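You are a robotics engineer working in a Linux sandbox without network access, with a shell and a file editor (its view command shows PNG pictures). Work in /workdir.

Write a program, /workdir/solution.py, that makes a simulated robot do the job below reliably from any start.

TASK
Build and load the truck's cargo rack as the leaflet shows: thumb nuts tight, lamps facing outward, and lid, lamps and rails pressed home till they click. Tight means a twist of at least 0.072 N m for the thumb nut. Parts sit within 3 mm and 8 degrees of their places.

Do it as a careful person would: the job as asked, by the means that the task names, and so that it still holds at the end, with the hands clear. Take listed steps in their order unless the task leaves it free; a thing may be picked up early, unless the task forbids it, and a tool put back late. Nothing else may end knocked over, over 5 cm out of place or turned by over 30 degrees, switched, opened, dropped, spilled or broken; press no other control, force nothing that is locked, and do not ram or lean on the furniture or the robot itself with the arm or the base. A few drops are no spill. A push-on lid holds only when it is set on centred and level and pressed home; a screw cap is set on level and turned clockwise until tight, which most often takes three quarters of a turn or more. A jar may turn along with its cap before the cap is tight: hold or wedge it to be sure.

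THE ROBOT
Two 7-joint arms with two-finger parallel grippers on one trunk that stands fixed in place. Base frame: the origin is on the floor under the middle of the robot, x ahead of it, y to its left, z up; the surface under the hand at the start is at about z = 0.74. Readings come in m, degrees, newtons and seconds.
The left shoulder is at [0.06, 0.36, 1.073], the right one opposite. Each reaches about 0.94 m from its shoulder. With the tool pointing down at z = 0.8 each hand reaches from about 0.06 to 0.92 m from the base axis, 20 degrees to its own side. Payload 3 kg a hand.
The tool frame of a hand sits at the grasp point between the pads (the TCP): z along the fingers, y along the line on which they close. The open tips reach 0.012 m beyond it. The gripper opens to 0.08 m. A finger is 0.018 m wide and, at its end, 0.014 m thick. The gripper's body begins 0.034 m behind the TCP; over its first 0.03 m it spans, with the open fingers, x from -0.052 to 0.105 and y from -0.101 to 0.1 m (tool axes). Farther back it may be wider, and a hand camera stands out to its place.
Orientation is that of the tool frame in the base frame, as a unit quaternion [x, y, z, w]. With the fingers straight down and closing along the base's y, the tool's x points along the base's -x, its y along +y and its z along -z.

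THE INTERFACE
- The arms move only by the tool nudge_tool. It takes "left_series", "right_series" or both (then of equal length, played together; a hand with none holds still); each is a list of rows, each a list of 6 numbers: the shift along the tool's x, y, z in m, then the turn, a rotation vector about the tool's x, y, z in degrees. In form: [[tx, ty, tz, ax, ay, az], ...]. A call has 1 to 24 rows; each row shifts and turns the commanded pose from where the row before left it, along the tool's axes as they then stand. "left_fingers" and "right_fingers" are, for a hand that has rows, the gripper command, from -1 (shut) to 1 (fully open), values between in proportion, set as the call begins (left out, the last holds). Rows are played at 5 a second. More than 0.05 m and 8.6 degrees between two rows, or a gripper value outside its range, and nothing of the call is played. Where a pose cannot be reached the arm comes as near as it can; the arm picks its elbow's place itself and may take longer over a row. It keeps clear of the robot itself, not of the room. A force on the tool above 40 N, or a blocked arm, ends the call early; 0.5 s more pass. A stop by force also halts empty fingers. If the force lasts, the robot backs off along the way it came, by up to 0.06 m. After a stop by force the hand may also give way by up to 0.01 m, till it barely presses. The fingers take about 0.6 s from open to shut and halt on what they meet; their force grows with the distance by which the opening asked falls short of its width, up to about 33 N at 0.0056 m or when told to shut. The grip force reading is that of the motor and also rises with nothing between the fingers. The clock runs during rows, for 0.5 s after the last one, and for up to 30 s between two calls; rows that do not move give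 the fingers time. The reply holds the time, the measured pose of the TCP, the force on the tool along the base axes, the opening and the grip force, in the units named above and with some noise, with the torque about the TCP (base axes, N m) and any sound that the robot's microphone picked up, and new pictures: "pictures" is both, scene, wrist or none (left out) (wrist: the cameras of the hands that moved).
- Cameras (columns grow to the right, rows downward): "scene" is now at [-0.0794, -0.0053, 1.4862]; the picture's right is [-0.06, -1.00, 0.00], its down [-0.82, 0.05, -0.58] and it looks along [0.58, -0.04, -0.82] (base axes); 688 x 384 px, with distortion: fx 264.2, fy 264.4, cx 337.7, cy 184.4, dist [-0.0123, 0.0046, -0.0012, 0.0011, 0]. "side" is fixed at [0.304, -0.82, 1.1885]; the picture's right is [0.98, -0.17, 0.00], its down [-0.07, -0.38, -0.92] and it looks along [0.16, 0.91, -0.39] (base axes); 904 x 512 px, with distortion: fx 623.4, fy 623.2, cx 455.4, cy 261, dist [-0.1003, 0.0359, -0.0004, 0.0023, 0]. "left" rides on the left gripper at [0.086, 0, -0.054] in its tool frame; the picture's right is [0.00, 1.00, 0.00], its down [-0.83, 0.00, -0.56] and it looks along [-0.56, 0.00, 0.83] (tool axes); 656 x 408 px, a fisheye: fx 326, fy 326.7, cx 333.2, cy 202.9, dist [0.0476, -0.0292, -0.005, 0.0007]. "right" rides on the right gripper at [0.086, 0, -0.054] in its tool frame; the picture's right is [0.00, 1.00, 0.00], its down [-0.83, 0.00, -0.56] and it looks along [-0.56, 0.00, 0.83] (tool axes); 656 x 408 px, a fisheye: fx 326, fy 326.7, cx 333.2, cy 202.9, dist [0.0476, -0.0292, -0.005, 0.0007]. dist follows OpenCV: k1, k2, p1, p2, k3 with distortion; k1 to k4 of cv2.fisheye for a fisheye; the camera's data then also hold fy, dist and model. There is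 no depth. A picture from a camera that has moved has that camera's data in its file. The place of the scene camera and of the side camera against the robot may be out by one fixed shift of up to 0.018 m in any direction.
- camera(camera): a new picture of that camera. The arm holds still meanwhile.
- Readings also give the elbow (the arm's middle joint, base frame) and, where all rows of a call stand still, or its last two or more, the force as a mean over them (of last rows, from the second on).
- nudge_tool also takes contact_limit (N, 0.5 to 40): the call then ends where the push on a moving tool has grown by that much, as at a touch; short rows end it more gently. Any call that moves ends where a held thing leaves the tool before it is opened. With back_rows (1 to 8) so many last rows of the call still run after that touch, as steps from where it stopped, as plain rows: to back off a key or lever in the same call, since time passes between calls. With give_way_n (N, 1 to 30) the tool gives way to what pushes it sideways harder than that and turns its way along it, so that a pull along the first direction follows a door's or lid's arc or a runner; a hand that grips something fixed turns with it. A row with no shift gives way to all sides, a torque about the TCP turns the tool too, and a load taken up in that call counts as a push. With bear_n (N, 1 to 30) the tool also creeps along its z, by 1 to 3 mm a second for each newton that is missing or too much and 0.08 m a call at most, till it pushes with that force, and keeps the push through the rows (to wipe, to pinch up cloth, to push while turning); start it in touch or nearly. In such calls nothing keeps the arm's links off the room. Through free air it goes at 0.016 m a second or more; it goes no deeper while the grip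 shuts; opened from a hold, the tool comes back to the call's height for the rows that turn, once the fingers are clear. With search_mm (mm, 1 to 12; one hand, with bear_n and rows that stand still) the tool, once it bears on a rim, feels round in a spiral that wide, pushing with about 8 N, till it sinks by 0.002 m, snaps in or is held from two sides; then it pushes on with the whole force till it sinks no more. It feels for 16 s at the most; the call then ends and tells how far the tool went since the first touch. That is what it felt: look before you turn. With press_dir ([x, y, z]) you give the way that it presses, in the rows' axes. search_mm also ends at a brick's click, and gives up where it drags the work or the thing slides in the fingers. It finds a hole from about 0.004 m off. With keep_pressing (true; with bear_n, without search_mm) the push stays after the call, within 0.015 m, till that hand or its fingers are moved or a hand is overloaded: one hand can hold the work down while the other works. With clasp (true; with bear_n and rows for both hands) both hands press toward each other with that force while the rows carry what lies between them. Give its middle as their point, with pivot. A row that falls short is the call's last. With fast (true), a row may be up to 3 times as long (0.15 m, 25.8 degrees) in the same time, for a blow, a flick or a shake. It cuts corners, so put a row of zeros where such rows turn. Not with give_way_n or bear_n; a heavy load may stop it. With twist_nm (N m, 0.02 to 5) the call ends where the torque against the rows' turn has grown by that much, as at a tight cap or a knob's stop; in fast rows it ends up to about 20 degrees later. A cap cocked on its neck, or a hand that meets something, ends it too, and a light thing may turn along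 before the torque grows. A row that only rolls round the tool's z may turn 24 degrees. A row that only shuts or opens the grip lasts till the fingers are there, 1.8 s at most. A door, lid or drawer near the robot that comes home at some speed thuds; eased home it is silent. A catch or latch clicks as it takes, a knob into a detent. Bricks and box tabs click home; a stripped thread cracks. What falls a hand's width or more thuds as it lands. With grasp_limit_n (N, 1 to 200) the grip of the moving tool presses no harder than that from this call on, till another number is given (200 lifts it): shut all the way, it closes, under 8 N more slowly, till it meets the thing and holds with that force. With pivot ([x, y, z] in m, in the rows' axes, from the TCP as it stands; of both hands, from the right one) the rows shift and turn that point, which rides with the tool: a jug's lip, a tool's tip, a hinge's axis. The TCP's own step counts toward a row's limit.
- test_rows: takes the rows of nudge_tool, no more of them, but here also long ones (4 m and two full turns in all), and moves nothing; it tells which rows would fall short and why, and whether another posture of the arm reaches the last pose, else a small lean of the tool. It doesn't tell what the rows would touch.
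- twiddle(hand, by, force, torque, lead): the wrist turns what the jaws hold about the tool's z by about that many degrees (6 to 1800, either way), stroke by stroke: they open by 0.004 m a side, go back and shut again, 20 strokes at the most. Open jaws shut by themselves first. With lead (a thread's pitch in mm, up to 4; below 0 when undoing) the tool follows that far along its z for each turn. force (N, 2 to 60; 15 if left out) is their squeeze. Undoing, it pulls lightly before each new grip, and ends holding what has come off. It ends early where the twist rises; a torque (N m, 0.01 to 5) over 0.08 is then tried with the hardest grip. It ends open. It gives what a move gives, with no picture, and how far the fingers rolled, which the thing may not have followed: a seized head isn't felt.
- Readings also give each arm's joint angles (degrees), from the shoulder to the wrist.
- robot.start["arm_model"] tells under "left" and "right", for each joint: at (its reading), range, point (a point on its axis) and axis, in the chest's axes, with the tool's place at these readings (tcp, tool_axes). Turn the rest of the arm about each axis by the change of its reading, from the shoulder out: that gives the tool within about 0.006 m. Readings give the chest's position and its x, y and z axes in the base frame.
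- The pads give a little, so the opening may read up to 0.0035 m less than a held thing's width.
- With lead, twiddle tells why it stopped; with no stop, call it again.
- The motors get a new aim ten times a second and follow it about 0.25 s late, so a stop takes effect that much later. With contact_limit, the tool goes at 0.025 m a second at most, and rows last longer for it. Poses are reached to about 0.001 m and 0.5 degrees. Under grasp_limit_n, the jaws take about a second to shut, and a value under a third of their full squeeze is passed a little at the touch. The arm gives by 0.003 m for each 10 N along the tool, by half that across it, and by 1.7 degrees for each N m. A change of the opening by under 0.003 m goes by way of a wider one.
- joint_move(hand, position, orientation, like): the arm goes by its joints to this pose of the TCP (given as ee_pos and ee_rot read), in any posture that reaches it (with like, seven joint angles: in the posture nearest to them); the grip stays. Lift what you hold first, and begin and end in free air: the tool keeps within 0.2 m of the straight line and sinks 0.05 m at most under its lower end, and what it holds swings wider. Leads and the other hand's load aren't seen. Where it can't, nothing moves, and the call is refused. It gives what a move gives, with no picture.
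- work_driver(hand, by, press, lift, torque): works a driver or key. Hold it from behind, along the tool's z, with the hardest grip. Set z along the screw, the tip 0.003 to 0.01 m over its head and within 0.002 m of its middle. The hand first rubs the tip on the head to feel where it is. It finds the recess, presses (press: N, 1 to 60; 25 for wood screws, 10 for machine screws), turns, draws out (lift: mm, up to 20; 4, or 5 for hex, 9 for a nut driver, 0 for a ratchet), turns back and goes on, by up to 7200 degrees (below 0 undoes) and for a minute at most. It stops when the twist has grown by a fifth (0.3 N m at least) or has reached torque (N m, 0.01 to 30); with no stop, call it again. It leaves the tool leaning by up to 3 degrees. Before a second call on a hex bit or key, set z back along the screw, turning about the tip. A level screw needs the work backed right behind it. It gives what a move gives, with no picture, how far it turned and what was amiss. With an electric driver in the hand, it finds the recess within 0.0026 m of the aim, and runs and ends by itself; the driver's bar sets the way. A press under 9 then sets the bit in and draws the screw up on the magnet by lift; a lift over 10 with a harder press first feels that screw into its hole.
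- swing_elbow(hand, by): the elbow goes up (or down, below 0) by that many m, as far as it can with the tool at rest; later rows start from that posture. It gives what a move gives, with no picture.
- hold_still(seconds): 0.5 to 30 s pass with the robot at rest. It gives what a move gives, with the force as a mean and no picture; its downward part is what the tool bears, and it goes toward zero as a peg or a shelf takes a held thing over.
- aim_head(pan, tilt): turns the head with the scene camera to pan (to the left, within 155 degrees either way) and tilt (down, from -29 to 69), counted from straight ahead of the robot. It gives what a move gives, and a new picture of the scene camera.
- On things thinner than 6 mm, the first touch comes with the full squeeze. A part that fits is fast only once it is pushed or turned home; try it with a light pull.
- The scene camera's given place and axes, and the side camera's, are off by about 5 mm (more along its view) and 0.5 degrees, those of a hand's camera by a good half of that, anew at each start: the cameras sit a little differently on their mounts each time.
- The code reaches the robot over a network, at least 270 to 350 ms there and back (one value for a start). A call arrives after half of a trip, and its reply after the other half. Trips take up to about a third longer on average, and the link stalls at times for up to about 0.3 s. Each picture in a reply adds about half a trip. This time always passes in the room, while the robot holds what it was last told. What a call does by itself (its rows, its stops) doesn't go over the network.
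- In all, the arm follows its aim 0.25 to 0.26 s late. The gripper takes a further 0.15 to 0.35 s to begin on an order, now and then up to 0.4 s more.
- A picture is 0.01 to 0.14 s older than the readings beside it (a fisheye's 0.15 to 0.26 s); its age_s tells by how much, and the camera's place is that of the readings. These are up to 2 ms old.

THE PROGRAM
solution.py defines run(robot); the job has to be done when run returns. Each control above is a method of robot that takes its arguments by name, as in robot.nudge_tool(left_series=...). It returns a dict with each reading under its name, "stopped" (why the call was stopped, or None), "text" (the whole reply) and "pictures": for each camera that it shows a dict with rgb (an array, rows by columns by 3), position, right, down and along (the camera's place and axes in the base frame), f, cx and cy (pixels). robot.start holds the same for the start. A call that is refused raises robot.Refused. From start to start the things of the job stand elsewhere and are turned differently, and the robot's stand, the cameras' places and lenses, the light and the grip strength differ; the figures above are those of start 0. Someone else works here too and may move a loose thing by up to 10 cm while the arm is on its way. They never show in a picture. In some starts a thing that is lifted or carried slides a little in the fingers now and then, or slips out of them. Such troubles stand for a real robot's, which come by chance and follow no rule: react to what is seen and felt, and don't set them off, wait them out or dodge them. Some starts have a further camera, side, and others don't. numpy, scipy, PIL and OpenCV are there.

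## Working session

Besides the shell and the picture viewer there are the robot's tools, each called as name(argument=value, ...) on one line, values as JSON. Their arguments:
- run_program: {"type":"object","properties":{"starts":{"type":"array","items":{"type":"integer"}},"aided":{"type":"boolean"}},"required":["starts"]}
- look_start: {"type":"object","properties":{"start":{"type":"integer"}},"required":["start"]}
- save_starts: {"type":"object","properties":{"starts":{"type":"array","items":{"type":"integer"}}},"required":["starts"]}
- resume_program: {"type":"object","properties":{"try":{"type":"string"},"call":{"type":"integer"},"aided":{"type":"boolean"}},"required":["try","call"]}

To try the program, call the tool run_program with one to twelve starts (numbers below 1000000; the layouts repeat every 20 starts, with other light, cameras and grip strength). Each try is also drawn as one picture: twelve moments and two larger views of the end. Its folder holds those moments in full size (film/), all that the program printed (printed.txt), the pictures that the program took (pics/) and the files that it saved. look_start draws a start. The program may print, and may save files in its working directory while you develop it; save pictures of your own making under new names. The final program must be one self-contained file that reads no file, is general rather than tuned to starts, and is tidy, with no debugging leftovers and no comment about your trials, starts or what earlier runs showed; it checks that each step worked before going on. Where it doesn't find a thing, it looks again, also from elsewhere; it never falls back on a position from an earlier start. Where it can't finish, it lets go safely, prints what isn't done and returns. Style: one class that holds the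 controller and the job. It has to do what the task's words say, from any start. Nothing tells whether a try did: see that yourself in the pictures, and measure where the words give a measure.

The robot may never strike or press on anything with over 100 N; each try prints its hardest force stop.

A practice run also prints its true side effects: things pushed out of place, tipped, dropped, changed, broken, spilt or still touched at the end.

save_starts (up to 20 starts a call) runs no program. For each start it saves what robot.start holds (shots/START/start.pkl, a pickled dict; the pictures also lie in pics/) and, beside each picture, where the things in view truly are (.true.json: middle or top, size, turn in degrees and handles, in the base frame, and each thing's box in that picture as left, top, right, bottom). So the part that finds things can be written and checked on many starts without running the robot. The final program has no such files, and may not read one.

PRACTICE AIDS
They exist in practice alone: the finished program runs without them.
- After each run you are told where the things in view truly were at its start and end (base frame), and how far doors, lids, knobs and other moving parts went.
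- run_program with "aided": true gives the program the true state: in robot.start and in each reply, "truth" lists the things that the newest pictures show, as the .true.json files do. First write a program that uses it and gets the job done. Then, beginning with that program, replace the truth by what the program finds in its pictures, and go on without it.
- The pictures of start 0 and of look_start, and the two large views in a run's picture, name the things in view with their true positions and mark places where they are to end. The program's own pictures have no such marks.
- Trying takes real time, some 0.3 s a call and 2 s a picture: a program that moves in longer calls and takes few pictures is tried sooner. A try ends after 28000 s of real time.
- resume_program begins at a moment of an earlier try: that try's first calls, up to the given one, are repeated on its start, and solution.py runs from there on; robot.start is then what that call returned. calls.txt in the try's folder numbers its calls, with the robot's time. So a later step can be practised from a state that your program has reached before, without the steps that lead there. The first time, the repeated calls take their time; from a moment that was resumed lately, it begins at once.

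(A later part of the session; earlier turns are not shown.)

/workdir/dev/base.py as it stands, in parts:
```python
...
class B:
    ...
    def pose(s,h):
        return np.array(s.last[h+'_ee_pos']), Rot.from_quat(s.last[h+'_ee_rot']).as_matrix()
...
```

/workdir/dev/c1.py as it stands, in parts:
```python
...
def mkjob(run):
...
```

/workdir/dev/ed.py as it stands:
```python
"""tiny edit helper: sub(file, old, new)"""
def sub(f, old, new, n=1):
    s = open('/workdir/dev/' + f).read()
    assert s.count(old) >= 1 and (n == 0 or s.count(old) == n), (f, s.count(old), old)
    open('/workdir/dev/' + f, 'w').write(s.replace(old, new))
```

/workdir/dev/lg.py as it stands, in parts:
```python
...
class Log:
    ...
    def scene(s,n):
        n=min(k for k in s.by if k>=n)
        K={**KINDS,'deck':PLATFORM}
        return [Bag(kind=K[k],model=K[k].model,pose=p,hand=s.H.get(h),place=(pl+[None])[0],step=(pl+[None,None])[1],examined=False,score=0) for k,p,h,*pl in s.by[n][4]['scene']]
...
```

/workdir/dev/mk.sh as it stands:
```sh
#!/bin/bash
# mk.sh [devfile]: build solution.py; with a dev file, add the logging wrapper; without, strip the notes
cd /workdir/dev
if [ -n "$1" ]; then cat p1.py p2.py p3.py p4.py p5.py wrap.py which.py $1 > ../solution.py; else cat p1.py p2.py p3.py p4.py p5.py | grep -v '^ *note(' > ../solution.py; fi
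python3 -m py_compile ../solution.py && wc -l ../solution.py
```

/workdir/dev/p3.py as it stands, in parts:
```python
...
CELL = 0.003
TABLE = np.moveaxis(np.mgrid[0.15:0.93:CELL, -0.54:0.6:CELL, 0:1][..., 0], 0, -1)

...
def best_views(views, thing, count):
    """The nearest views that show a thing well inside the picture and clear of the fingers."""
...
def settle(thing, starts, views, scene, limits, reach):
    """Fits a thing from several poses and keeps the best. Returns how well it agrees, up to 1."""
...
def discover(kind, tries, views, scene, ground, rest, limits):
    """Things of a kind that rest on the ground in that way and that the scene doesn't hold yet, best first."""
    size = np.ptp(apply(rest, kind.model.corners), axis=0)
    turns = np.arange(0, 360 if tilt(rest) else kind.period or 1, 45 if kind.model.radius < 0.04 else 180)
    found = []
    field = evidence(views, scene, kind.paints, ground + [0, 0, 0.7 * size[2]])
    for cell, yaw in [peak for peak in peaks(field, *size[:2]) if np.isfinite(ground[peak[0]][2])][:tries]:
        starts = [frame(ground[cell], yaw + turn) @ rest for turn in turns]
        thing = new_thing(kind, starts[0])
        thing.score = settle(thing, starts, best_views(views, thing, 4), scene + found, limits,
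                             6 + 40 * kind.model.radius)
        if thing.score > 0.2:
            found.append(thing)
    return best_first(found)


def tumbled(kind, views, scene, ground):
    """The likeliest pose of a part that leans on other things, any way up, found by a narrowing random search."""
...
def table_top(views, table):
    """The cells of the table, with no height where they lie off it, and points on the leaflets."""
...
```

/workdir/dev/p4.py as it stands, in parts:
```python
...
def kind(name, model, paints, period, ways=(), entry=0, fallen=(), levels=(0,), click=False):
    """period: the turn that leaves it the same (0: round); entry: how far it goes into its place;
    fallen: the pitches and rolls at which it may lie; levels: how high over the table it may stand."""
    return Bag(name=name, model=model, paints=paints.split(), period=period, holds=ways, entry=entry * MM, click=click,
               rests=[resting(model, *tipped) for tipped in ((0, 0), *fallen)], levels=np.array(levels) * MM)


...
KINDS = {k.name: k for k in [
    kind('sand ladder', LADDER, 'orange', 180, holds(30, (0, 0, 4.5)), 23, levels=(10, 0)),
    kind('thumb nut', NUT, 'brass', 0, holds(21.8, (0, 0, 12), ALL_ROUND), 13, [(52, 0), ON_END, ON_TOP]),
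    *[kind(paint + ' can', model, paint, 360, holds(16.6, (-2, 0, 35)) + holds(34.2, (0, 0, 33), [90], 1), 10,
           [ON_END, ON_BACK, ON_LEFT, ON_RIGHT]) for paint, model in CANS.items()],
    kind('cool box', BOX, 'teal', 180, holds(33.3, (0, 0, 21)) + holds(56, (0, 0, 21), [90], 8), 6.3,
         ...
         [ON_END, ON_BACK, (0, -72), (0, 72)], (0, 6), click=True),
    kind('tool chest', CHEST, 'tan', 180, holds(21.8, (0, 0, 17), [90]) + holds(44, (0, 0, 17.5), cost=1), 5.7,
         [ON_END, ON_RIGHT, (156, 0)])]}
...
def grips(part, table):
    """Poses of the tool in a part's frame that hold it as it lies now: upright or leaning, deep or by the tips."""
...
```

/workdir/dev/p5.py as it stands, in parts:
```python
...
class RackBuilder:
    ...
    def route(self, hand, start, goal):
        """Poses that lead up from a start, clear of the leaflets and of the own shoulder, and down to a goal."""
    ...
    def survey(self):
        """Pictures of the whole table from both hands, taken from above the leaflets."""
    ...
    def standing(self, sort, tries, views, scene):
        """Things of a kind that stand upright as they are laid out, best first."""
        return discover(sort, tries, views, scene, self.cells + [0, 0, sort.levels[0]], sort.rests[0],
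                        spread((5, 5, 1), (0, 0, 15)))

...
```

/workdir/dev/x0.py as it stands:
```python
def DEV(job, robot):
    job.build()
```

View /workdir/v/a.png

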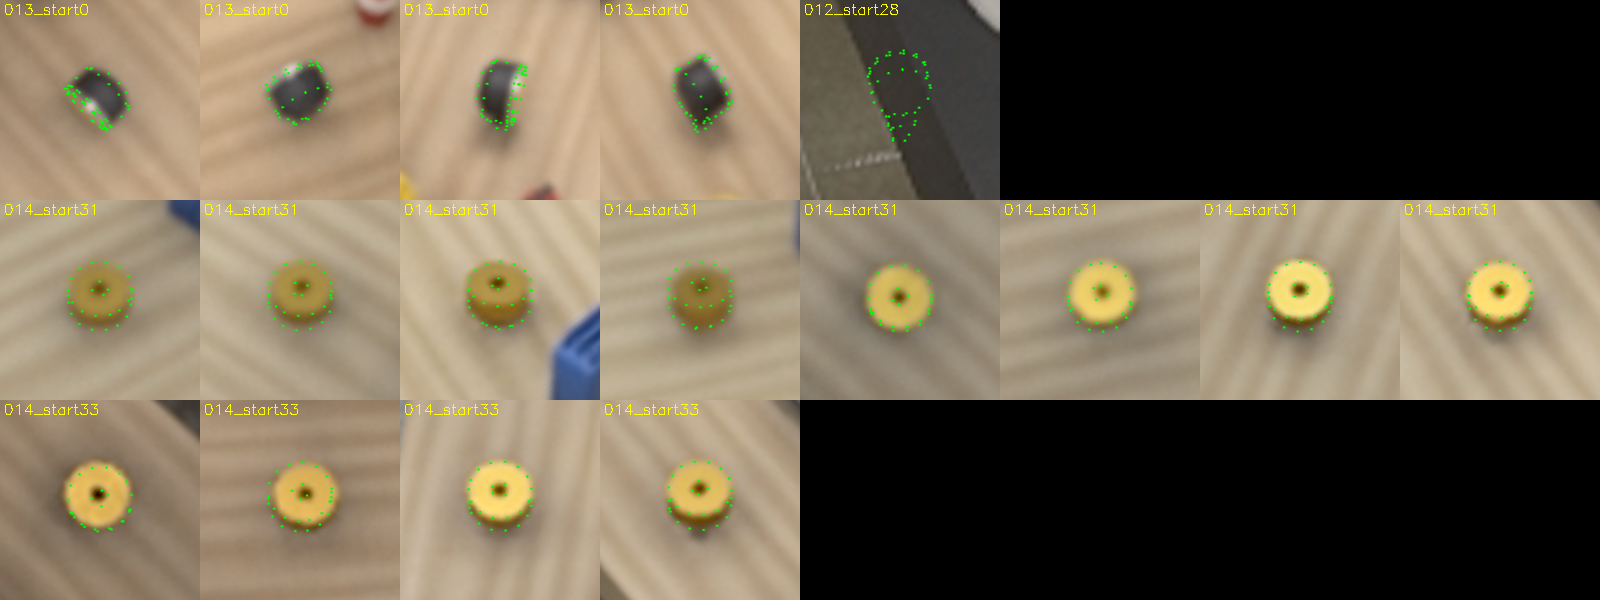

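```bash
cd /workdir/dev; python3 - <<'EOF'
from ed import sub
sub('p3.py','np.mgrid[0.15:0.93:CELL','np.mgrid[0.2:0.93:CELL')
sub('p3.py','''        thing.score = settle(thing, starts, best_views(views, thing, 4), scene + found, limits,
                             6 + 40 * kind.model.radius)
        if thing.score > 0.2:
''','''        seen = best_views(views, thing, 4)
        thing.score = settle(thing, starts, seen, scene + found, limits, 6 + 40 * kind.model.radius)
        thing.score *= min(len(seen) / 2, 1)
        if thing.score > 0.2:
''')
from c1 import *
job=mkjob('013_start0'); V=job.survey()
for h in job.hands: h.camera.pose=job.L.H[h.name].camera.pose
sc=job.L.scene(8); job.table=0.74; job.cells,_=table_top(V,0.74); S=[t for t in sc if t.kind.name not in('lamp','tool chest')]
for t in job.standing(KINDS['lamp'],9,V,S): print(t.score,t.pose[:3,3],len(best_views(V,t,4)))
EOF
./mk.sh x0.py
```

```text
0.5306422654257683 [ 0.28 -0.01  0.74] 4
0.4885047849927385 [ 0.61 -0.12  0.74] 4
0.4844911238863817 [ 0.32 -0.22  0.74] 3
0.4489941944779554 [ 0.4  -0.15  0.74] 4
0.22754822612784023 [ 0.57 -0.06  0.74] 4
1502 ../solution.py
```

run_program(starts=[46,50,51,54,56,57,58,59], aided=true)

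```text
start 46: the program ran to its end; ended at 1039 s after 363 calls; force stops 1, the hardest at 40 N; side effects: none; picture: runs/016_start46/film.png
truly, at the start (base frame, m): cargo rack deck middle [0.537, -0.045, 0.762], turned -90.0 degrees; sand ladder middle [0.377, 0.166, 0.752], turned -93.0 degrees; sand ladder middle [0.439, 0.163, 0.752], turned -93.0 degrees; red jerry can middle [0.649, 0.198, 0.764], turned 115.0 degrees; green jerry can middle [0.597, 0.189, 0.764], turned 80.0 degrees; blue jerry can middle [0.724, 0.153, 0.764], turned 71.0 degrees; model cool box middle [0.386, -0.026, 0.755], turned 80.0 degrees; model gas bottle middle [0.495, -0.266, 0.763], turned -83.0 degrees; model fire extinguisher middle [0.406, -0.212, 0.763], turned 22.0 degrees; model tool chest middle [0.559, -0.214, 0.751], turned -60.0 degrees; thumb nut middle [0.569, 0.124, 0.748], turned 28.0 degrees; thumb nut middle [0.423, 0.073, 0.748], turned -162.0 degrees; cool box lid middle [0.468, -0.202, 0.747], turned 179.0 degrees; model spot lamp middle [0.402, -0.33, 0.757], turned 31.0 degrees; model spot lamp middle [0.593, -0.263, 0.757], turned 31.0 degrees; model spot lamp middle [0.429, -0.156, 0.757], turned 94.0 degrees
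truly, at the end (base frame, m): cargo rack deck middle [0.541, -0.035, 0.762], turned -111.0 degrees; sand ladder middle [0.577, -0.034, 0.764], turned -111.0 degrees; sand ladder middle [0.576, -0.034, 0.769], turned -111.0 degrees; red jerry can middle [0.54, 0.067, 0.778], turned -112.0 degrees; green jerry can middle [0.576, 0.054, 0.778], turned -111.0 degrees; blue jerry can middle [0.612, 0.04, 0.778], turned -111.0 degrees; model cool box middle [0.524, 0.006, 0.769], turned 69.0 degrees; model gas bottle middle [0.499, -0.052, 0.777], turned -135.0 degrees; model fire extinguisher middle [0.484, -0.091, 0.777], turned -113.0 degrees; model tool chest middle [0.541, -0.11, 0.765], turned 69.0 degrees; thumb nut middle [0.564, -0.068, 0.78], turned 0.0 degrees; thumb nut middle [0.59, -0.001, 0.78], turned 114.0 degrees; cool box lid middle [0.524, 0.006, 0.786], turned -111.0 degrees; model spot lamp middle [0.485, -0.131, 0.771], turned -112.0 degrees; model spot lamp middle [0.517, -0.144, 0.771], turned -112.0 degrees; model spot lamp middle [0.549, -0.156, 0.771], turned -111.0 degrees
Setback: the hand met something above the lid.
The rack is built and loaded.

start 50: the program ran to its end; ended at 1050 s after 364 calls; force stops 0; side effects: none; picture: runs/016_start50/film.png
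truly, at the start (base frame, m): cargo rack deck middle [0.433, 0.16, 0.762], turned -87.0 degrees; sand ladder middle [0.288, 0.358, 0.752], turned -85.0 degrees; sand ladder middle [0.35, 0.363, 0.752], turned -85.0 degrees; red jerry can middle [0.407, 0.463, 0.764], turned 11.0 degrees; green jerry can middle [0.295, 0.072, 0.764], turned 110.0 degrees; blue jerry can middle [0.69, 0.448, 0.764], turned 170.0 degrees; model cool box middle [0.369, -0.046, 0.755], turned -150.0 degrees; model gas bottle middle [0.577, 0.037, 0.763], turned -23.0 degrees; model fire extinguisher middle [0.417, -0.104, 0.763], turned 111.0 degrees; model tool chest middle [0.528, -0.12, 0.751], turned 82.0 degrees; thumb nut middle [0.463, 0.326, 0.748], turned 147.0 degrees; thumb nut middle [0.289, 0.219, 0.748], turned -76.0 degrees; cool box lid middle [0.311, -0.15, 0.747], turned 44.0 degrees; model spot lamp middle [0.644, 0.052, 0.757], turned -72.0 degrees; model spot lamp middle [0.281, -0.077, 0.757], turned -143.0 degrees; model spot lamp middle [0.404, -0.15, 0.757], turned 100.0 degrees
truly, at the end (base frame, m): cargo rack deck middle [0.44, 0.18, 0.762], turned -126.0 degrees; sand ladder middle [0.475, 0.172, 0.764], turned -126.0 degrees; sand ladder middle [0.475, 0.172, 0.769], turned -126.0 degrees; red jerry can middle [0.464, 0.28, 0.778], turned -126.0 degrees; green jerry can middle [0.496, 0.257, 0.778], turned -126.0 degrees; blue jerry can middle [0.527, 0.236, 0.778], turned -125.0 degrees; model cool box middle [0.433, 0.224, 0.769], turned -125.0 degrees; model gas bottle middle [0.396, 0.175, 0.777], turned -37.0 degrees; model fire extinguisher middle [0.371, 0.141, 0.777], turned -126.0 degrees; model tool chest middle [0.422, 0.106, 0.765],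 turned 54.0 degrees; thumb nut middle [0.496, 0.201, 0.78], turned 78.0 degrees; thumb nut middle [0.454, 0.143, 0.78], turned -169.0 degrees; cool box lid middle [0.433, 0.224, 0.786], turned 54.0 degrees; model spot lamp middle [0.417, 0.061, 0.771], turned -126.0 degrees; model spot lamp middle [0.39, 0.081, 0.771], turned -126.0 degrees; model spot lamp middle [0.335, 0.121, 0.771], turned -125.0 degrees
Setback: the thumb nut is not where it was.
Setback: the deck is not where it was.
The rack is built and loaded.

start 51: the program ran to its end; ended at 964 s after 346 calls; force stops 0; side effects: none; picture: runs/016_start51/film.png
truly, at the start (base frame, m): cargo rack deck middle [0.545, 0.024, 0.762], turned -88.0 degrees; sand ladder middle [0.424, 0.27, 0.752], turned -94.0 degrees; sand ladder middle [0.486, 0.265, 0.752], turned -94.0 degrees; red jerry can middle [0.651, 0.196, 0.764], turned -167.0 degrees; green jerry can middle [0.589, 0.194, 0.764], turned -73.0 degrees; blue jerry can middle [0.79, 0.159, 0.764], turned 19.0 degrees; model cool box middle [0.473, -0.162, 0.755], turned -92.0 degrees; model gas bottle middle [0.407, -0.059, 0.763], turned -101.0 degrees; model fire extinguisher middle [0.424, -0.108, 0.763], turned -43.0 degrees; model tool chest middle [0.548, -0.323, 0.751], turned 38.0 degrees; thumb nut middle [0.781, 0.215, 0.748], turned 1.0 degrees; thumb nut middle [0.408, 0.059, 0.748], turned 108.0 degrees; cool box lid middle [0.495, -0.247, 0.747], turned 21.0 degrees; model spot lamp middle [0.717, -0.234, 0.757], turned -108.0 degrees; model spot lamp middle [0.531, -0.172, 0.757], turned 72.0 degrees; model spot lamp middle [0.373, -0.202, 0.757], turned -165.0 degrees
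truly, at the end (base frame, m): cargo rack deck middle [0.56, 0.043, 0.762], turned -124.0 degrees; sand ladder middle [0.595, 0.036, 0.764], turned -125.0 degrees; sand ladder middle [0.594, 0.036, 0.769], turned -125.0 degrees; red jerry can middle [0.582, 0.143, 0.778], turned -124.0 degrees; green jerry can middle [0.614, 0.122, 0.778], turned -124.0 degrees; blue jerry can middle [0.646, 0.101, 0.778], turned -125.0 degrees; model cool box middle [0.553, 0.087, 0.769], turned -124.0 degrees; model gas bottle middle [0.516, 0.036, 0.777], turned -105.0 degrees; model fire extinguisher middle [0.491, 0.002, 0.777], turned -124.0 degrees; model tool chest middle [0.543, -0.031, 0.765], turned 56.0 degrees; thumb nut middle [0.574, 0.006, 0.78], turned -83.0 degrees; thumb nut middle [0.615, 0.065, 0.78], turned 38.0 degrees; cool box lid middle [0.553, 0.087, 0.786], turned 56.0 degrees; model spot lamp middle [0.484, -0.038, 0.771], turned -125.0 degrees; model spot lamp middle [0.512, -0.057, 0.771], turned -123.0 degrees; model spot lamp middle [0.456, -0.019, 0.771], turned -125.0 degrees
Setback: the deck is not where it was.
The rack is built and loaded.

start 54: the program ran to its end; ended at 1108 s after 363 calls; force stops 0; side effects: none; picture: runs/016_start54/film.png
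truly, at the start (base frame, m): cargo rack deck middle [0.447, -0.026, 0.762], turned -89.0 degrees; sand ladder middle [0.308, 0.211, 0.752], turned -97.0 degrees; sand ladder middle [0.369, 0.203, 0.752], turned -97.0 degrees; red jerry can middle [0.588, 0.223, 0.764], turned -145.0 degrees; green jerry can middle [0.621, 0.145, 0.764], turned -77.0 degrees; blue jerry can middle [0.464, 0.227, 0.764], turned -17.0 degrees; model cool box middle [0.31, 0.075, 0.755], turned 135.0 degrees; model gas bottle middle [0.597, -0.355, 0.763], turned -116.0 degrees; model fire extinguisher middle [0.479, -0.352, 0.763], turned -64.0 degrees; model tool chest middle [0.324, -0.099, 0.751], turned 88.0 degrees; thumb nut middle [0.625, 0.082, 0.748], turned -92.0 degrees; thumb nut middle [0.254, 0.252, 0.748], turned -63.0 degrees; cool box lid middle [0.346, -0.266, 0.747], turned 72.0 degrees; model spot lamp middle [0.292, -0.163, 0.757], turned 132.0 degrees; model spot lamp middle [0.306, -0.364, 0.757], turned -18.0 degrees; model spot lamp middle [0.281, -0.254, 0.757], turned -125.0 degrees
truly, at the end (base frame, m): cargo rack deck middle [0.451, -0.015, 0.762], turned -116.0 degrees; sand ladder middle [0.487, -0.018, 0.764], turned -117.0 degrees; sand ladder middle [0.487, -0.018, 0.769], turned -117.0 degrees; red jerry can middle [0.46, 0.087, 0.778], turned -117.0 degrees; green jerry can middle [0.494, 0.07, 0.778], turned -117.0 degrees; blue jerry can middle [0.528, 0.054, 0.778], turned -116.0 degrees; model cool box middle [0.437, 0.027, 0.769], turned 64.0 degrees; model gas bottle middle [0.409, -0.027, 0.777], turned -75.0 degrees; model fire extinguisher middle [0.389, -0.065, 0.777], turned -119.0 degrees; model tool chest middle [0.446, -0.091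, 0.765], turned -116.0 degrees; thumb nut middle [0.503, 0.015, 0.78], turned -136.0 degrees; thumb nut middle [0.471, -0.049, 0.78], turned -139.0 degrees; cool box lid middle [0.437, 0.027, 0.786], turned 64.0 degrees; model spot lamp middle [0.418, -0.121, 0.771], turned -116.0 degrees; model spot lamp middle [0.357, -0.09, 0.771], turned -116.0 degrees; model spot lamp middle [0.387, -0.106, 0.771], turned -117.0 degrees
Setback: the thumb nut is not where it was.
Setback: the tool chest is not where it was.
The rack is built and loaded.

start 56: the program ran to its end; ended at 964 s after 341 calls; force stops 0; side effects: none; picture: runs/016_start56/film.png
truly, at the start (base frame, m): cargo rack deck middle [0.537, 0.055, 0.762], turned -90.0 degrees; sand ladder middle [0.39, 0.306, 0.752], turned -88.0 degrees; sand ladder middle [0.452, 0.309, 0.752], turned -88.0 degrees; red jerry can middle [0.389, -0.015, 0.764], turned 57.0 degrees; green jerry can middle [0.514, 0.361, 0.764], turned 30.0 degrees; blue jerry can middle [0.665, 0.313, 0.764], turned 51.0 degrees; model cool box middle [0.725, -0.171, 0.755], turned -92.0 degrees; model gas bottle middle [0.711, -0.271, 0.763], turned -56.0 degrees; model fire extinguisher middle [0.39, -0.18, 0.763], turned 102.0 degrees; model tool chest middle [0.516, -0.256, 0.751], turned -117.0 degrees; thumb nut middle [0.562, 0.248, 0.748], turned 47.0 degrees; thumb nut middle [0.432, 0.12, 0.748], turned 7.0 degrees; cool box lid middle [0.483, -0.138, 0.747], turned -106.0 degrees; model spot lamp middle [0.692, 0.165, 0.757], turned -146.0 degrees; model spot lamp middle [0.441, -0.22, 0.757], turned 96.0 degrees; model spot lamp middle [0.7, -0.223, 0.757], turned -78.0 degrees
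truly, at the end (base frame, m): cargo rack deck middle [0.544, 0.069, 0.762], turned -124.0 degrees; sand ladder middle [0.579, 0.062, 0.769], turned -124.0 degrees; sand ladder middle [0.579, 0.063, 0.764], turned -124.0 degrees; red jerry can middle [0.566, 0.169, 0.778], turned -124.0 degrees; green jerry can middle [0.598, 0.148, 0.778], turned -124.0 degrees; blue jerry can middle [0.629, 0.127, 0.778], turned -124.0 degrees; model cool box middle [0.536, 0.114, 0.769], turned -124.0 degrees; model gas bottle middle [0.5, 0.063, 0.777], turned -30.0 degrees; model fire extinguisher middle [0.477, 0.028, 0.777], turned -118.0 degrees; model tool chest middle [0.528, -0.004, 0.765], turned 56.0 degrees; thumb nut middle [0.599, 0.092, 0.78], turned -43.0 degrees; thumb nut middle [0.559, 0.032, 0.78], turned -113.0 degrees; cool box lid middle [0.536, 0.114, 0.786], turned -124.0 degrees; model spot lamp middle [0.44, 0.007, 0.771], turned -124.0 degrees; model spot lamp middle [0.525, -0.05, 0.771], turned -122.0 degrees; model spot lamp middle [0.497, -0.031, 0.771], turned -125.0 degrees
Setback: the deck is not where it was.
The rack is built and loaded.

start 57: the program ran to its end; ended at 1201 s after 395 calls; force stops 0; side effects: none; picture: runs/016_start57/film.png
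truly, at the start (base frame, m): cargo rack deck middle [0.383, 0.049, 0.762], turned -175.0 degrees; sand ladder middle [0.452, 0.238, 0.752], turned -61.0 degrees; sand ladder middle [0.506, 0.269, 0.752], turned -61.0 degrees; red jerry can middle [0.617, 0.306, 0.764], turned 132.0 degrees; green jerry can middle [0.719, 0.185, 0.764], turned -86.0 degrees; blue jerry can middle [0.58, 0.136, 0.764], turned -81.0 degrees; model cool box middle [0.353, -0.249, 0.755], turned -101.0 degrees; model gas bottle middle [0.375, -0.112, 0.763], turned -171.0 degrees; model fire extinguisher middle [0.315, -0.109, 0.763], turned -30.0 degrees; model tool chest middle [0.347, -0.162, 0.751], turned -62.0 degrees; thumb nut middle [0.496, -0.072, 0.748], turned -12.0 degrees; thumb nut middle [0.305, 0.317, 0.748], turned 160.0 degrees; cool box lid middle [0.476, -0.288, 0.747], turned 122.0 degrees; model spot lamp middle [0.427, -0.221, 0.757], turned -101.0 degrees; model spot lamp middle [0.52, -0.163, 0.763], turned -60.0 degrees; model spot lamp middle [0.273, -0.223, 0.757], turned 53.0 degrees
truly, at the end (base frame, m): cargo rack deck middle [0.388, 0.049, 0.762], turned 173.0 degrees; sand ladder middle [0.399, 0.014, 0.764], turned 173.0 degrees; sand ladder middle [0.398, 0.015, 0.769], turned 173.0 degrees; red jerry can middle [0.489, 0.075, 0.778], turned 173.0 degrees; green jerry can middle [0.484, 0.038, 0.778], turned 173.0 degrees; blue jerry can middle [0.479, 0.0, 0.778], turned 173.0 degrees; model cool box middle [0.424, 0.076, 0.769], turned -7.0 degrees; model gas bottle middle [0.363, 0.085, 0.777], turned -117.0 degrees; model fire extinguisher middle [0.321, 0.089, 0.777], turned 173.0 degrees; model tool chest middle [0.316, 0.028, 0.765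], turned -7.0 degrees; thumb nut middle [0.434, 0.01, 0.78], turned -41.0 degrees; thumb nut middle [0.363, 0.018, 0.78], turned 118.0 degrees; cool box lid middle [0.424, 0.076, 0.786], turned 173.0 degrees; model spot lamp middle [0.273, 0.011, 0.771], turned 173.0 degrees; model spot lamp middle [0.278, 0.045, 0.771], turned 173.0 degrees; model spot lamp middle [0.286, 0.112, 0.771], turned 173.0 degrees
Setback: the thumb nut is not where it was.
Setback: stopped in row 14 (left hand): the held thing left the tool; the commanded pose is now the measured one.
Setback: the hand fell short of its goal.
The rack is built and loaded.

start 58: the program ran to its end; ended at 870 s after 310 calls; force stops 0; side effects: none; picture: runs/016_start58/film.png
truly, at the start (base frame, m): cargo rack deck middle [0.537, -0.045, 0.762], turned -90.0 degrees; sand ladder middle [0.497, 0.165, 0.752], turned -86.0 degrees; sand ladder middle [0.559, 0.17, 0.752], turned -86.0 degrees; red jerry can middle [0.426, 0.152, 0.764], turned 162.0 degrees; green jerry can middle [0.706, 0.166, 0.764], turned -143.0 degrees; blue jerry can middle [0.433, 0.305, 0.764], turned -163.0 degrees; model cool box middle [0.496, -0.299, 0.755], turned -169.0 degrees; model gas bottle middle [0.415, -0.303, 0.763], turned 77.0 degrees; model fire extinguisher middle [0.394, -0.068, 0.763], turned -82.0 degrees; model tool chest middle [0.694, -0.35, 0.751], turned -85.0 degrees; thumb nut middle [0.388, 0.037, 0.748], turned -100.0 degrees; thumb nut middle [0.686, 0.106, 0.748], turned -32.0 degrees; cool box lid middle [0.457, -0.23, 0.747], turned 37.0 degrees; model spot lamp middle [0.709, -0.202, 0.757], turned 94.0 degrees; model spot lamp middle [0.391, -0.248, 0.757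], turned -138.0 degrees; model spot lamp middle [0.532, -0.228, 0.757], turned -51.0 degrees
truly, at the end (base frame, m): cargo rack deck middle [0.538, -0.037, 0.762], turned -102.0 degrees; sand ladder middle [0.573, -0.03, 0.769], turned -102.0 degrees; sand ladder middle [0.573, -0.03, 0.764], turned -102.0 degrees; red jerry can middle [0.521, 0.064, 0.778], turned -103.0 degrees; green jerry can middle [0.558, 0.056, 0.778], turned -103.0 degrees; blue jerry can middle [0.596, 0.048, 0.778], turned -102.0 degrees; model cool box middle [0.515, 0.001, 0.769], turned -102.0 degrees; model gas bottle middle [0.499, -0.06, 0.777], turned 106.0 degrees; model fire extinguisher middle [0.491, -0.1, 0.777], turned -104.0 degrees; model tool chest middle [0.55, -0.112, 0.765], turned -102.0 degrees; thumb nut middle [0.581, 0.005, 0.78], turned -139.0 degrees; thumb nut middle [0.566, -0.065, 0.78], turned -68.0 degrees; cool box lid middle [0.515, 0.001, 0.786], turned 77.0 degrees; model spot lamp middle [0.531, -0.147, 0.771], turned -102.0 degrees; model spot lamp middle [0.465, -0.133, 0.771], turned -103.0 degrees; model spot lamp middle [0.565, -0.155, 0.771], turned -103.0 degrees
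The rack is built and loaded.

start 59: the program ran to its end; ended at 972 s after 339 calls; force stops 0; side effects: none; picture: runs/016_start59/film.png
truly, at the start (base frame, m): cargo rack deck middle [0.594, 0.028, 0.762], turned -88.0 degrees; sand ladder middle [0.509, 0.26, 0.752], turned -95.0 degrees; sand ladder middle [0.57, 0.255, 0.752], turned -95.0 degrees; red jerry can middle [0.809, 0.097, 0.764], turned 89.0 degrees; green jerry can middle [0.747, 0.331, 0.764], turned -51.0 degrees; blue jerry can middle [0.478, 0.081, 0.764], turned 47.0 degrees; model cool box middle [0.488, -0.192, 0.755], turned 79.0 degrees; model gas bottle middle [0.653, -0.287, 0.763], turned 66.0 degrees; model fire extinguisher middle [0.588, -0.129, 0.763], turned 133.0 degrees; model tool chest middle [0.817, -0.289, 0.751], turned -106.0 degrees; thumb nut middle [0.727, 0.143, 0.748], turned -65.0 degrees; thumb nut middle [0.452, -0.007, 0.748], turned -155.0 degrees; cool box lid middle [0.563, -0.202, 0.747], turned 113.0 degrees; model spot lamp middle [0.478, -0.072, 0.757], turned -113.0 degrees; model spot lamp middle [0.735, -0.244, 0.757], turned -105.0 degrees; model spot lamp middle [0.732, -0.128, 0.757], turned -96.0 degrees
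truly, at the end (base frame, m): cargo rack deck middle [0.592, 0.036, 0.762], turned -96.0 degrees; sand ladder middle [0.626, 0.045, 0.764], turned -96.0 degrees; sand ladder middle [0.626, 0.045, 0.769], turned -97.0 degrees; red jerry can middle [0.565, 0.135, 0.778], turned -97.0 degrees; green jerry can middle [0.603, 0.13, 0.778], turned -97.0 degrees; blue jerry can middle [0.64, 0.127, 0.778], turned -97.0 degrees; model cool box middle [0.565, 0.071, 0.769], turned 84.0 degrees; model gas bottle middle [0.556, 0.009, 0.777], turned 88.0 degrees; model fire extinguisher middle [0.551, -0.033, 0.777], turned -96.0 degrees; model tool chest middle [0.612, -0.037, 0.765], turned -96.0 degrees; thumb nut middle [0.63, 0.082, 0.78], turned -82.0 degrees; thumb nut middle [0.622, 0.01, 0.78], turned -167.0 degrees; cool box lid middle [0.565, 0.071, 0.786], turned 83.0 degrees; model spot lamp middle [0.63, -0.079, 0.771], turned -97.0 degrees; model spot lamp middle [0.562, -0.071, 0.771], turned -97.0 degrees; model spot lamp middle [0.529, -0.067, 0.771], turned -97.0 degrees
Setback: the hand fell short of its goal.
The rack is built and loaded.
```

```bash
cd /workdir/dev; python3 sm.py -q '016*' | cut -c1-260
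```

```text
== 016_start46
      10 EXAMINE lamp [0.687 -0.21 0.753] [0.532 680 -199 754 1 -0.01 0.03]
156 blue   l c2 L0.67 G-0.3 D0.60 H0.25 @-0.2,1.0,-0.0 D0.68 C0.29
204 lid    r c6 L0.75 !!206 the hand met something above the lid D0.54
      218 EXAMINE lid [0.496 -0.227 0.748] [0.697 496 -226 748 -0.00 0.02 1] [0.599 496 -226 755 0.00 0.02 -1]
      232 EXAMINE gas bottle [0.424 0.07 0.764] [0.493 424 74.1 764 0.00 -0.00 1] [0.367 424 74.3 752 -0.04 -0.00 -0.999] [0.327 423 74.9 757 0.03 -0.02 -0.999]
315 lamp   r c21 TILT90 lean30>60 L0.47 G-0.8
      325 EXAMINE lamp [0.402 -0.33 0.757] [0.56 403 -331 758 0.01 -0.01 1]
339 rail   r c0 L0.45 G0.2 D0.54 H0.42 SLID0.51(0.8,-0.1,-4.6) @-0.5,0.3,-1.2* D0.52 C0.41
350 rail   r c4 L0.45 G0.2 D0.50 H0.48 SLID0.57(2.1,-0.4,-5.1) @-0.7,0.1,-0.9* D0.51 C0.50 D0.48
   final: ladd 0.36, ladd 0.17, nut 0.30, nut 0.33, can 0.50, can 0.47, can 0.47, box 0.20, exti 0.41, rail 0.42, rail 0.40, lamp 0.48, lamp 0.48, lamp 0.55, ches 0.54, lid 0.61, bott 0.35, lamp 0.51
== 016_start50
 91 nut    r c6 L0.33 !!91 the thumb nut is not where it was D0.63 ELBOW:0.1231 ELBOW:0.05701 [0.00 0.00 -0.1 -0.00 -0.00 0.06]
      104 EXAMINE thumb nut [0.289 0.219 0.747] [0.484 290 219 749 -0.01 0.00 1] [0.469 289 219 749 0.00 0.00 1] [0.393 289 219 755 -0.01 0.01 -1] ELBOW:0.105 ELBOW:0.04932 [0.408 0.05 0.401 0.289 -0.295 -0.338]
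108 nut    r c5 L0.32 G-1.2 D0.61 H0.48 @-0.7,-0.1,-4.4 D0.65 C0.23(0.3,-0.5,4.4,-0.7) D0.63 C0.37(-0.1,0.1,4.9,-0.4) S2211 D0.11(-4.7,10.0,-8.6) !!170 the deck is not where it was D0.15(-5.7,7.8,-17.5) D0.60 ELBOW:0.1128 ELBOW:0.02231 [0.08 0.3 0.115 -0.104 -
208 green  l c1 L0.69 G0.1 D0.52 H0.25 @-1.5,-0.4,-0.5 D0.60 C0.33(-0.1,-0.8,3.0,0.5)
230 box    l c1 L0.45 G-0.1 D0.69 H0.32 @0.4,0.2,-5.6 D0.69 H0.32 @-0.9,0.4,1.0 D0.70 C0.28(-1.1,0.1,-2.5,0.0)
323 lamp   r c3 L0.52 G-1.3 D0.64 H0.44 @-0.7,-0.2,-0.1* POP D0.64 C0.52 PRESS:lamp D0.58 ELBOW:0.1631 ELBOW:0.0563 [-0.00 -0.2 -0.00 -0.00 -0.00 -0.00]
339 rail   l c1 L0.44 G0.1 D0.49 H0.26 SLID0.33(1.4,-0.1,-5.2) @-0.3,0.1,-0.6* D0.50 C0.42
351 rail   l c11 L0.44 G0.1 D0.51 H0.46 SLID0.54(0.9,-0.1,-5.6) @-0.9,0.1,-0.9* D0.52 C0.51 D0.50
   final: ladd 0.20, ladd 0.41, nut 0.29, can 0.49, can 0.43, can 0.45, box 0.23, lid 0.61, bott 0.33, exti 0.43, rail 0.47, rail 0.46, lamp 0.51, lamp 0.48, lamp 0.55, lamp 0.58, ches 0.51, nut 0.31
== 016_start51
 89 nut    l c4 L0.66 G-1.0 D0.59 H0.43 @0.1,1.0,-4.3 D0.66 C0.43(0.3,-0.5,3.9,-0.6) S2217 D0.10(-6.8,14.8,-15.5) !!147 the deck is not where it was D0.14(-8.2,0.7,-16.5) D0.59 S2223 D0.64(-1.7,1.0,-2.2)
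      183 EXAMINE blue can [0.782 0.214 0.763] [0.573 781 215 764 0.00 -0.01 1] [0.335 778 212 761 -0.988 -0.02 0.153] [0.327 777 211 762 1 0.01 0.03]
186 blue   l c4 L0.63 G-0.4 D0.57 H0.25 @-0.0,0.7,-0.2 D0.63 C0.30
197 green  l c5 L0.50 G-0.3 D0.49 H0.24 @-1.4,-0.1,0.4 D0.57 C0.31
219 box    l c2 L0.42 G0.3 D0.61 H0.31 @-0.8,0.1,0.9 D0.68 C0.26(-0.7,0.3,-2.3,-0.4)
243 chest  r c7 L0.55 G-0.9(0.6,-0.9,2.8) D0.55 H0.28 @-0.1,0.1,-1.1 D0.57 C0.64(-0.1,0.6,2.4,0.7)
333 rail   r c18 L0.51 G0.1 D0.43 H0.34 SLID0.44(0.8,-0.3,-5.8) @0.0,0.2,-0.8* D0.51 C0.51 D0.42
   final: ladd 0.31, ladd 0.15, nut 0.25, nut 0.28, can 0.44, can 0.46, box 0.20, lid 0.66, bott 0.34, exti 0.37, rail 0.47, rail 0.45, lamp 0.40, lamp 0.46, lamp 0.48, lamp 0.47, ches 0.54, can 0.47
== 016_start54
      10 EXAMINE thumb nut [0.428 0.466 0.76] [0.221 425 469 747 -0.08 0.00 -0.997] [0.201 429 466 747 -0.116 -0.202 -0.973]
      13 EXAMINE thumb nut [0.5 0 0.74] [0.102 564 20.4 751 0.361 0.932 -0.02] [-0.28 481 24.3 782 0.00 0.14 0.99]
      16 EXAMINE thumb nut [0.447 -0.03 0.741] [0 414 -94.8 737 -0.678 -0.694 0.242] [-0.327 480 23.9 787 -0.01 0.05 0.999]
      19 EXAMINE thumb nut [0.426 0.342 0.744] [0.226 430 345 740 0.269 0.373 -0.888] [0.222 427 344 748 0.42 -0.05 -0.906]
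      22 EXAMINE thumb nut [0.54 0.342 0.746] [0.152 476 388 784 -0.05 -0.136 -0.989]
 48 nut    r c4 L0.32 !!48 the thumb nut is not where it was D0.68
      60 EXAMINE thumb nut [0.625 0.08 0.749] [0.608 625 82.1 748 -0.02 0.01 1] [0.55 625 82.1 754 -0.01 -0.00 -1] [0.514 625 82.8 748 -0.278 0.04 0.96] ELBOW:0.1131 ELBOW:0.04043 [-0.0971 0.175 -0.2 -0.111 -0.03 0.111]
      65 EXAMINE thumb nut [0.254 0.252 0.749] [0.434 254 252 748 0.01 -0.02 1] [0.432 254 252 748 -0.01 0.02 1] [0.366 254 252 754 -0.02 -0.02 -1] ELBOW:0.124 ELBOW:0.006612 [0.315 0.04 -0.499 0.00 0.00 -0.00]
 69 nut    r c4 L0.31 G-0.8 D0.63 H0.52 @-0.1,-0.4,-4.9 D0.68 C0.26(0.1,-0.2,4.5,-0.2) S2187 D0.68(-4.1,-6.7,-7.2)
126 nut    r c5 L0.30 G-0.9 D0.60 H0.47 @0.5,0.3,-4.9 D0.64 C0.25(0.3,-0.1,4.6,-0.6) S2206 D0.56(-10.2,9.2,-20.0)
188 blue   l c1 L0.57 G-0.6 D0.61 H0.25 @0.2,0.3,0.1 D0.63 C0.33
199 green  l c2 L0.63 G0.0 D0.57 H0.28 @-0.1,-0.1,-0.5 D0.63 C0.37(-0.7,-1.6,3.7,0.5)
244 chest  l c17 lean15>15 L0.24(5.8,6.2,1.1) !!244 the tool chest is not where it was D0.62
      256 EXAMINE tool chest [0.309 -0.09 0.754] [0.5 308 -93.8 754 -0.00 -0.00 1] [0.476 308 -94.1 749 -0.04 0.00 -0.999] [0.467 308 -95.8 752 -1 0.00 -0.01]
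294 lamp   r c3 L0.59 G-1.7 D0.62 H0.53 SLID0.59(-0.3,-0.3,-0.2) @0.3,-0.3,-0.2* D0.66 C0.47
   final: ladd 0.40, ladd 0.16, can 0.48, can 0.43, can 0.45, box 0.28, lid 0.60, bott 0.37, exti 0.44, rail 0.46, rail 0.47, lamp 0.52, lamp 0.50, lamp 0.52, lamp 0.50, nut 0.27, nut 0.35, ches 0.50
== 016_start56
 91 nut    l c4 L0.52 G-0.8 D0.61 H0.42 @-0.5,-0.6,-4.5 D0.62 C0.47(-0.4,-0.3,4.4,0.8) S2211 D0.10(-6.5,5.3,-12.3) !!149 the deck is not where it was D0.15(-5.4,8.6,-17.8) D0.62 S2214 D0.66
175 blue   l c1 L0.66 G-0.4 D0.54 H0.21 @0.1,0.8,-1.2 D0.62 C0.30
267 lamp   r c3 L0.55 G-1.6 D0.45 H0.39 @0.1,0.6,-1.6* POP D0.51 C0.49 PRESS:lamp D0.57
328 rail   l c5 L0.48 G0.0 D0.48 H0.45 SLID0.53(0.9,0.1,-5.1) @0.2,-0.5,-1.1* D0.57 C0.54 D0.48
   final: ladd 0.21, ladd 0.41, nut 0.30, nut 0.37, can 0.52, can 0.44, can 0.44, box 0.27, lid 0.60, bott 0.33, exti 0.43, rail 0.49, rail 0.50, lamp 0.52, lamp 0.57, lamp 0.49, lamp 0.53, ches 0.53
== 016_start57
 21 ladder l c8 L0.80 G-1.3 D0.60 H0.39 @0.7,-0.7,-17.1 D0.58 H0.38 @-0.2,0.2,-4.1 D0.61 C0.41
 93 nut    r c6 L0.29 !!93 the thumb nut is not where it was D0.63
      105 EXAMINE thumb nut [0.305 0.315 0.748] [0.45 305 317 749 -0.01 0.01 1] [0.44 305 317 749 0.01 -0.01 1] [0.377 305 317 754 -0.02 0.01 -1] ELBOW:0.1146 ELBOW:0.04082 [0.368 0.157 0.00 0.02 -0.112 0.112]
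109 nut    r c5 L0.29 G-0.6 D0.61 H0.44 @-1.0,0.3,-4.5 D0.63 C0.25(-0.1,0.6,3.4,0.0) D0.61 S2213 D0.66(-3.1,4.0,-7.6)
175 blue   l c2 L0.59 G-0.2(-2.3,1.0,-0.0) D0.60 H0.29 @-0.8,-0.6,0.4 D0.58
199 red c  l c2 L0.68 G0.0 !!203 stopped in row 14 (left hand): the held thing left the tool; D0.57
      215 EXAMINE red can [0.392 0.185 0.748] [0.655 392 185 749 -0.00 -1 -0.00] [0.56 393 185 749 0.01 1 -0.00] [0.296 391 187 754 0.984 0.167 0.06]
221 red c  r c13 TILT90 lean15>75 L0.51 G0.1(0.1,-0.4,2.5) !!230 the hand fell short of its goal D0.57
      243 EXAMINE red can [0.305 0.317 0.763] [0.586 305 317 763 0.01 -0.00 1] [0.387 300 321 760 1 0.03 -0.00] [0.36 300 321 759 -1 -0.03 -0.01] ELBOW:0.1206 ELBOW:0.0267 [0.02 0.501 -0.599 0.287 -0.15 0.00]
247 red c  r c4 L0.66 G0.0(-2.1,-0.4,-0.0) D0.56 H0.33 SLID0.43(2.4,0.3,2.7) @-0.3,-0.7,-10.4 D0.60 H0.35 SLID0.55(1.4,0.2,3.6) @-1.2,-0.9,-1.0 D0.59
262 box    l c3 L0.48 G-0.4 D0.57 H0.28 @-1.0,-0.2,0.3 D0.59 ELBOW:0.1043 ELBOW:0.08627 [-0.00 -0.0996 -0.1 -0.00 0.00 -0.115]
310 bottle l c1 L0.44 G-0.1 D0.52 H0.23 @-0.3,0.3,-0.3 D0.57 ELBOW:0.1072 ELBOW:0.019 [-0.00 0.401 -0.399 -0.00 -0.00 0.344]
   final: nut 0.30, can 0.29, can 0.33, can 0.42, box 0.26, lid 0.70, ches 0.58, exti 0.50, bott 0.34, lamp 0.53, lamp 0.50, lamp 0.48, lamp 0.53, rail 0.51, rail 0.52, ladd 0.39, ladd 0.22, nut 0.37, can 0.51, can 0.46, box 0.21, lid 0.56, bott 0.33, exti 0.3
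== 016_start58
152 blue   l c1 L0.62 G-0.2 D0.59 H0.22 @-0.7,0.7,-1.1 D0.64 C0.33(-0.0,-0.2,1.3,4.1)
   final: ladd 0.36, ladd 0.11, nut 0.27, nut 0.28, can 0.49, can 0.42, can 0.42, box 0.32, lid 0.59, bott 0.33, exti 0.35, rail 0.39, rail 0.37, lamp 0.42, lamp 0.54, lamp 0.51, lamp 0.47, ches 0.54
== 016_start59
151 blue   l c1 L0.64 G-0.1 D0.52 H0.23 @-0.2,-0.5,0.2 D0.61 C0.29
162 green  l c2 L0.71 G0.2 D0.57 H0.28 @-0.7,-0.1,-0.7 D0.59 C0.37(-0.8,-1.8,4.2,0.1)
173 red c  l c6 lean15>15 L0.55 G0.0 D0.61 H0.29 @-0.4,0.4,-0.7 D0.56 C0.41
285 rail   r c1 L0.46 G0.3 D0.44(-4.0,-2.1,-0.2) H0.41 SLID0.48(0.8,-0.1,-5.2) @-0.7,-0.5,-11.1 !!294 the hand fell short of its goal D0.39(4.0,2.2,0.3)
      310 EXAMINE rail [0.71 0.01 0.764] [0.379 710 11 765 0.00 -0.01 1] [0.362 710 6.4 765 -0.00 0.02 1] [0.03 662 34.4 771 0.01 0.16 0.987]
313 rail   l c0 L0.43 G0.1 D0.37 H0.43 SLID0.49(0.2,0.0,-4.6) @0.9,0.4,-1.2* D0.46 C0.48
326 rail   r c7 L0.51 G0.1 D0.51 H0.40 SLID0.46(1.3,-0.1,-5.0) @1.0,0.4,-1.1* D0.52 C0.53 D0.43
   final: ladd 0.15, ladd 0.37, nut 0.29, nut 0.23, can 0.49, can 0.44, can 0.44, box 0.27, lid 0.63, bott 0.32, exti 0.37, rail 0.46, lamp 0.51, lamp 0.47, lamp 0.53, lamp 0.51, ches 0.53, rail 0.44
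```

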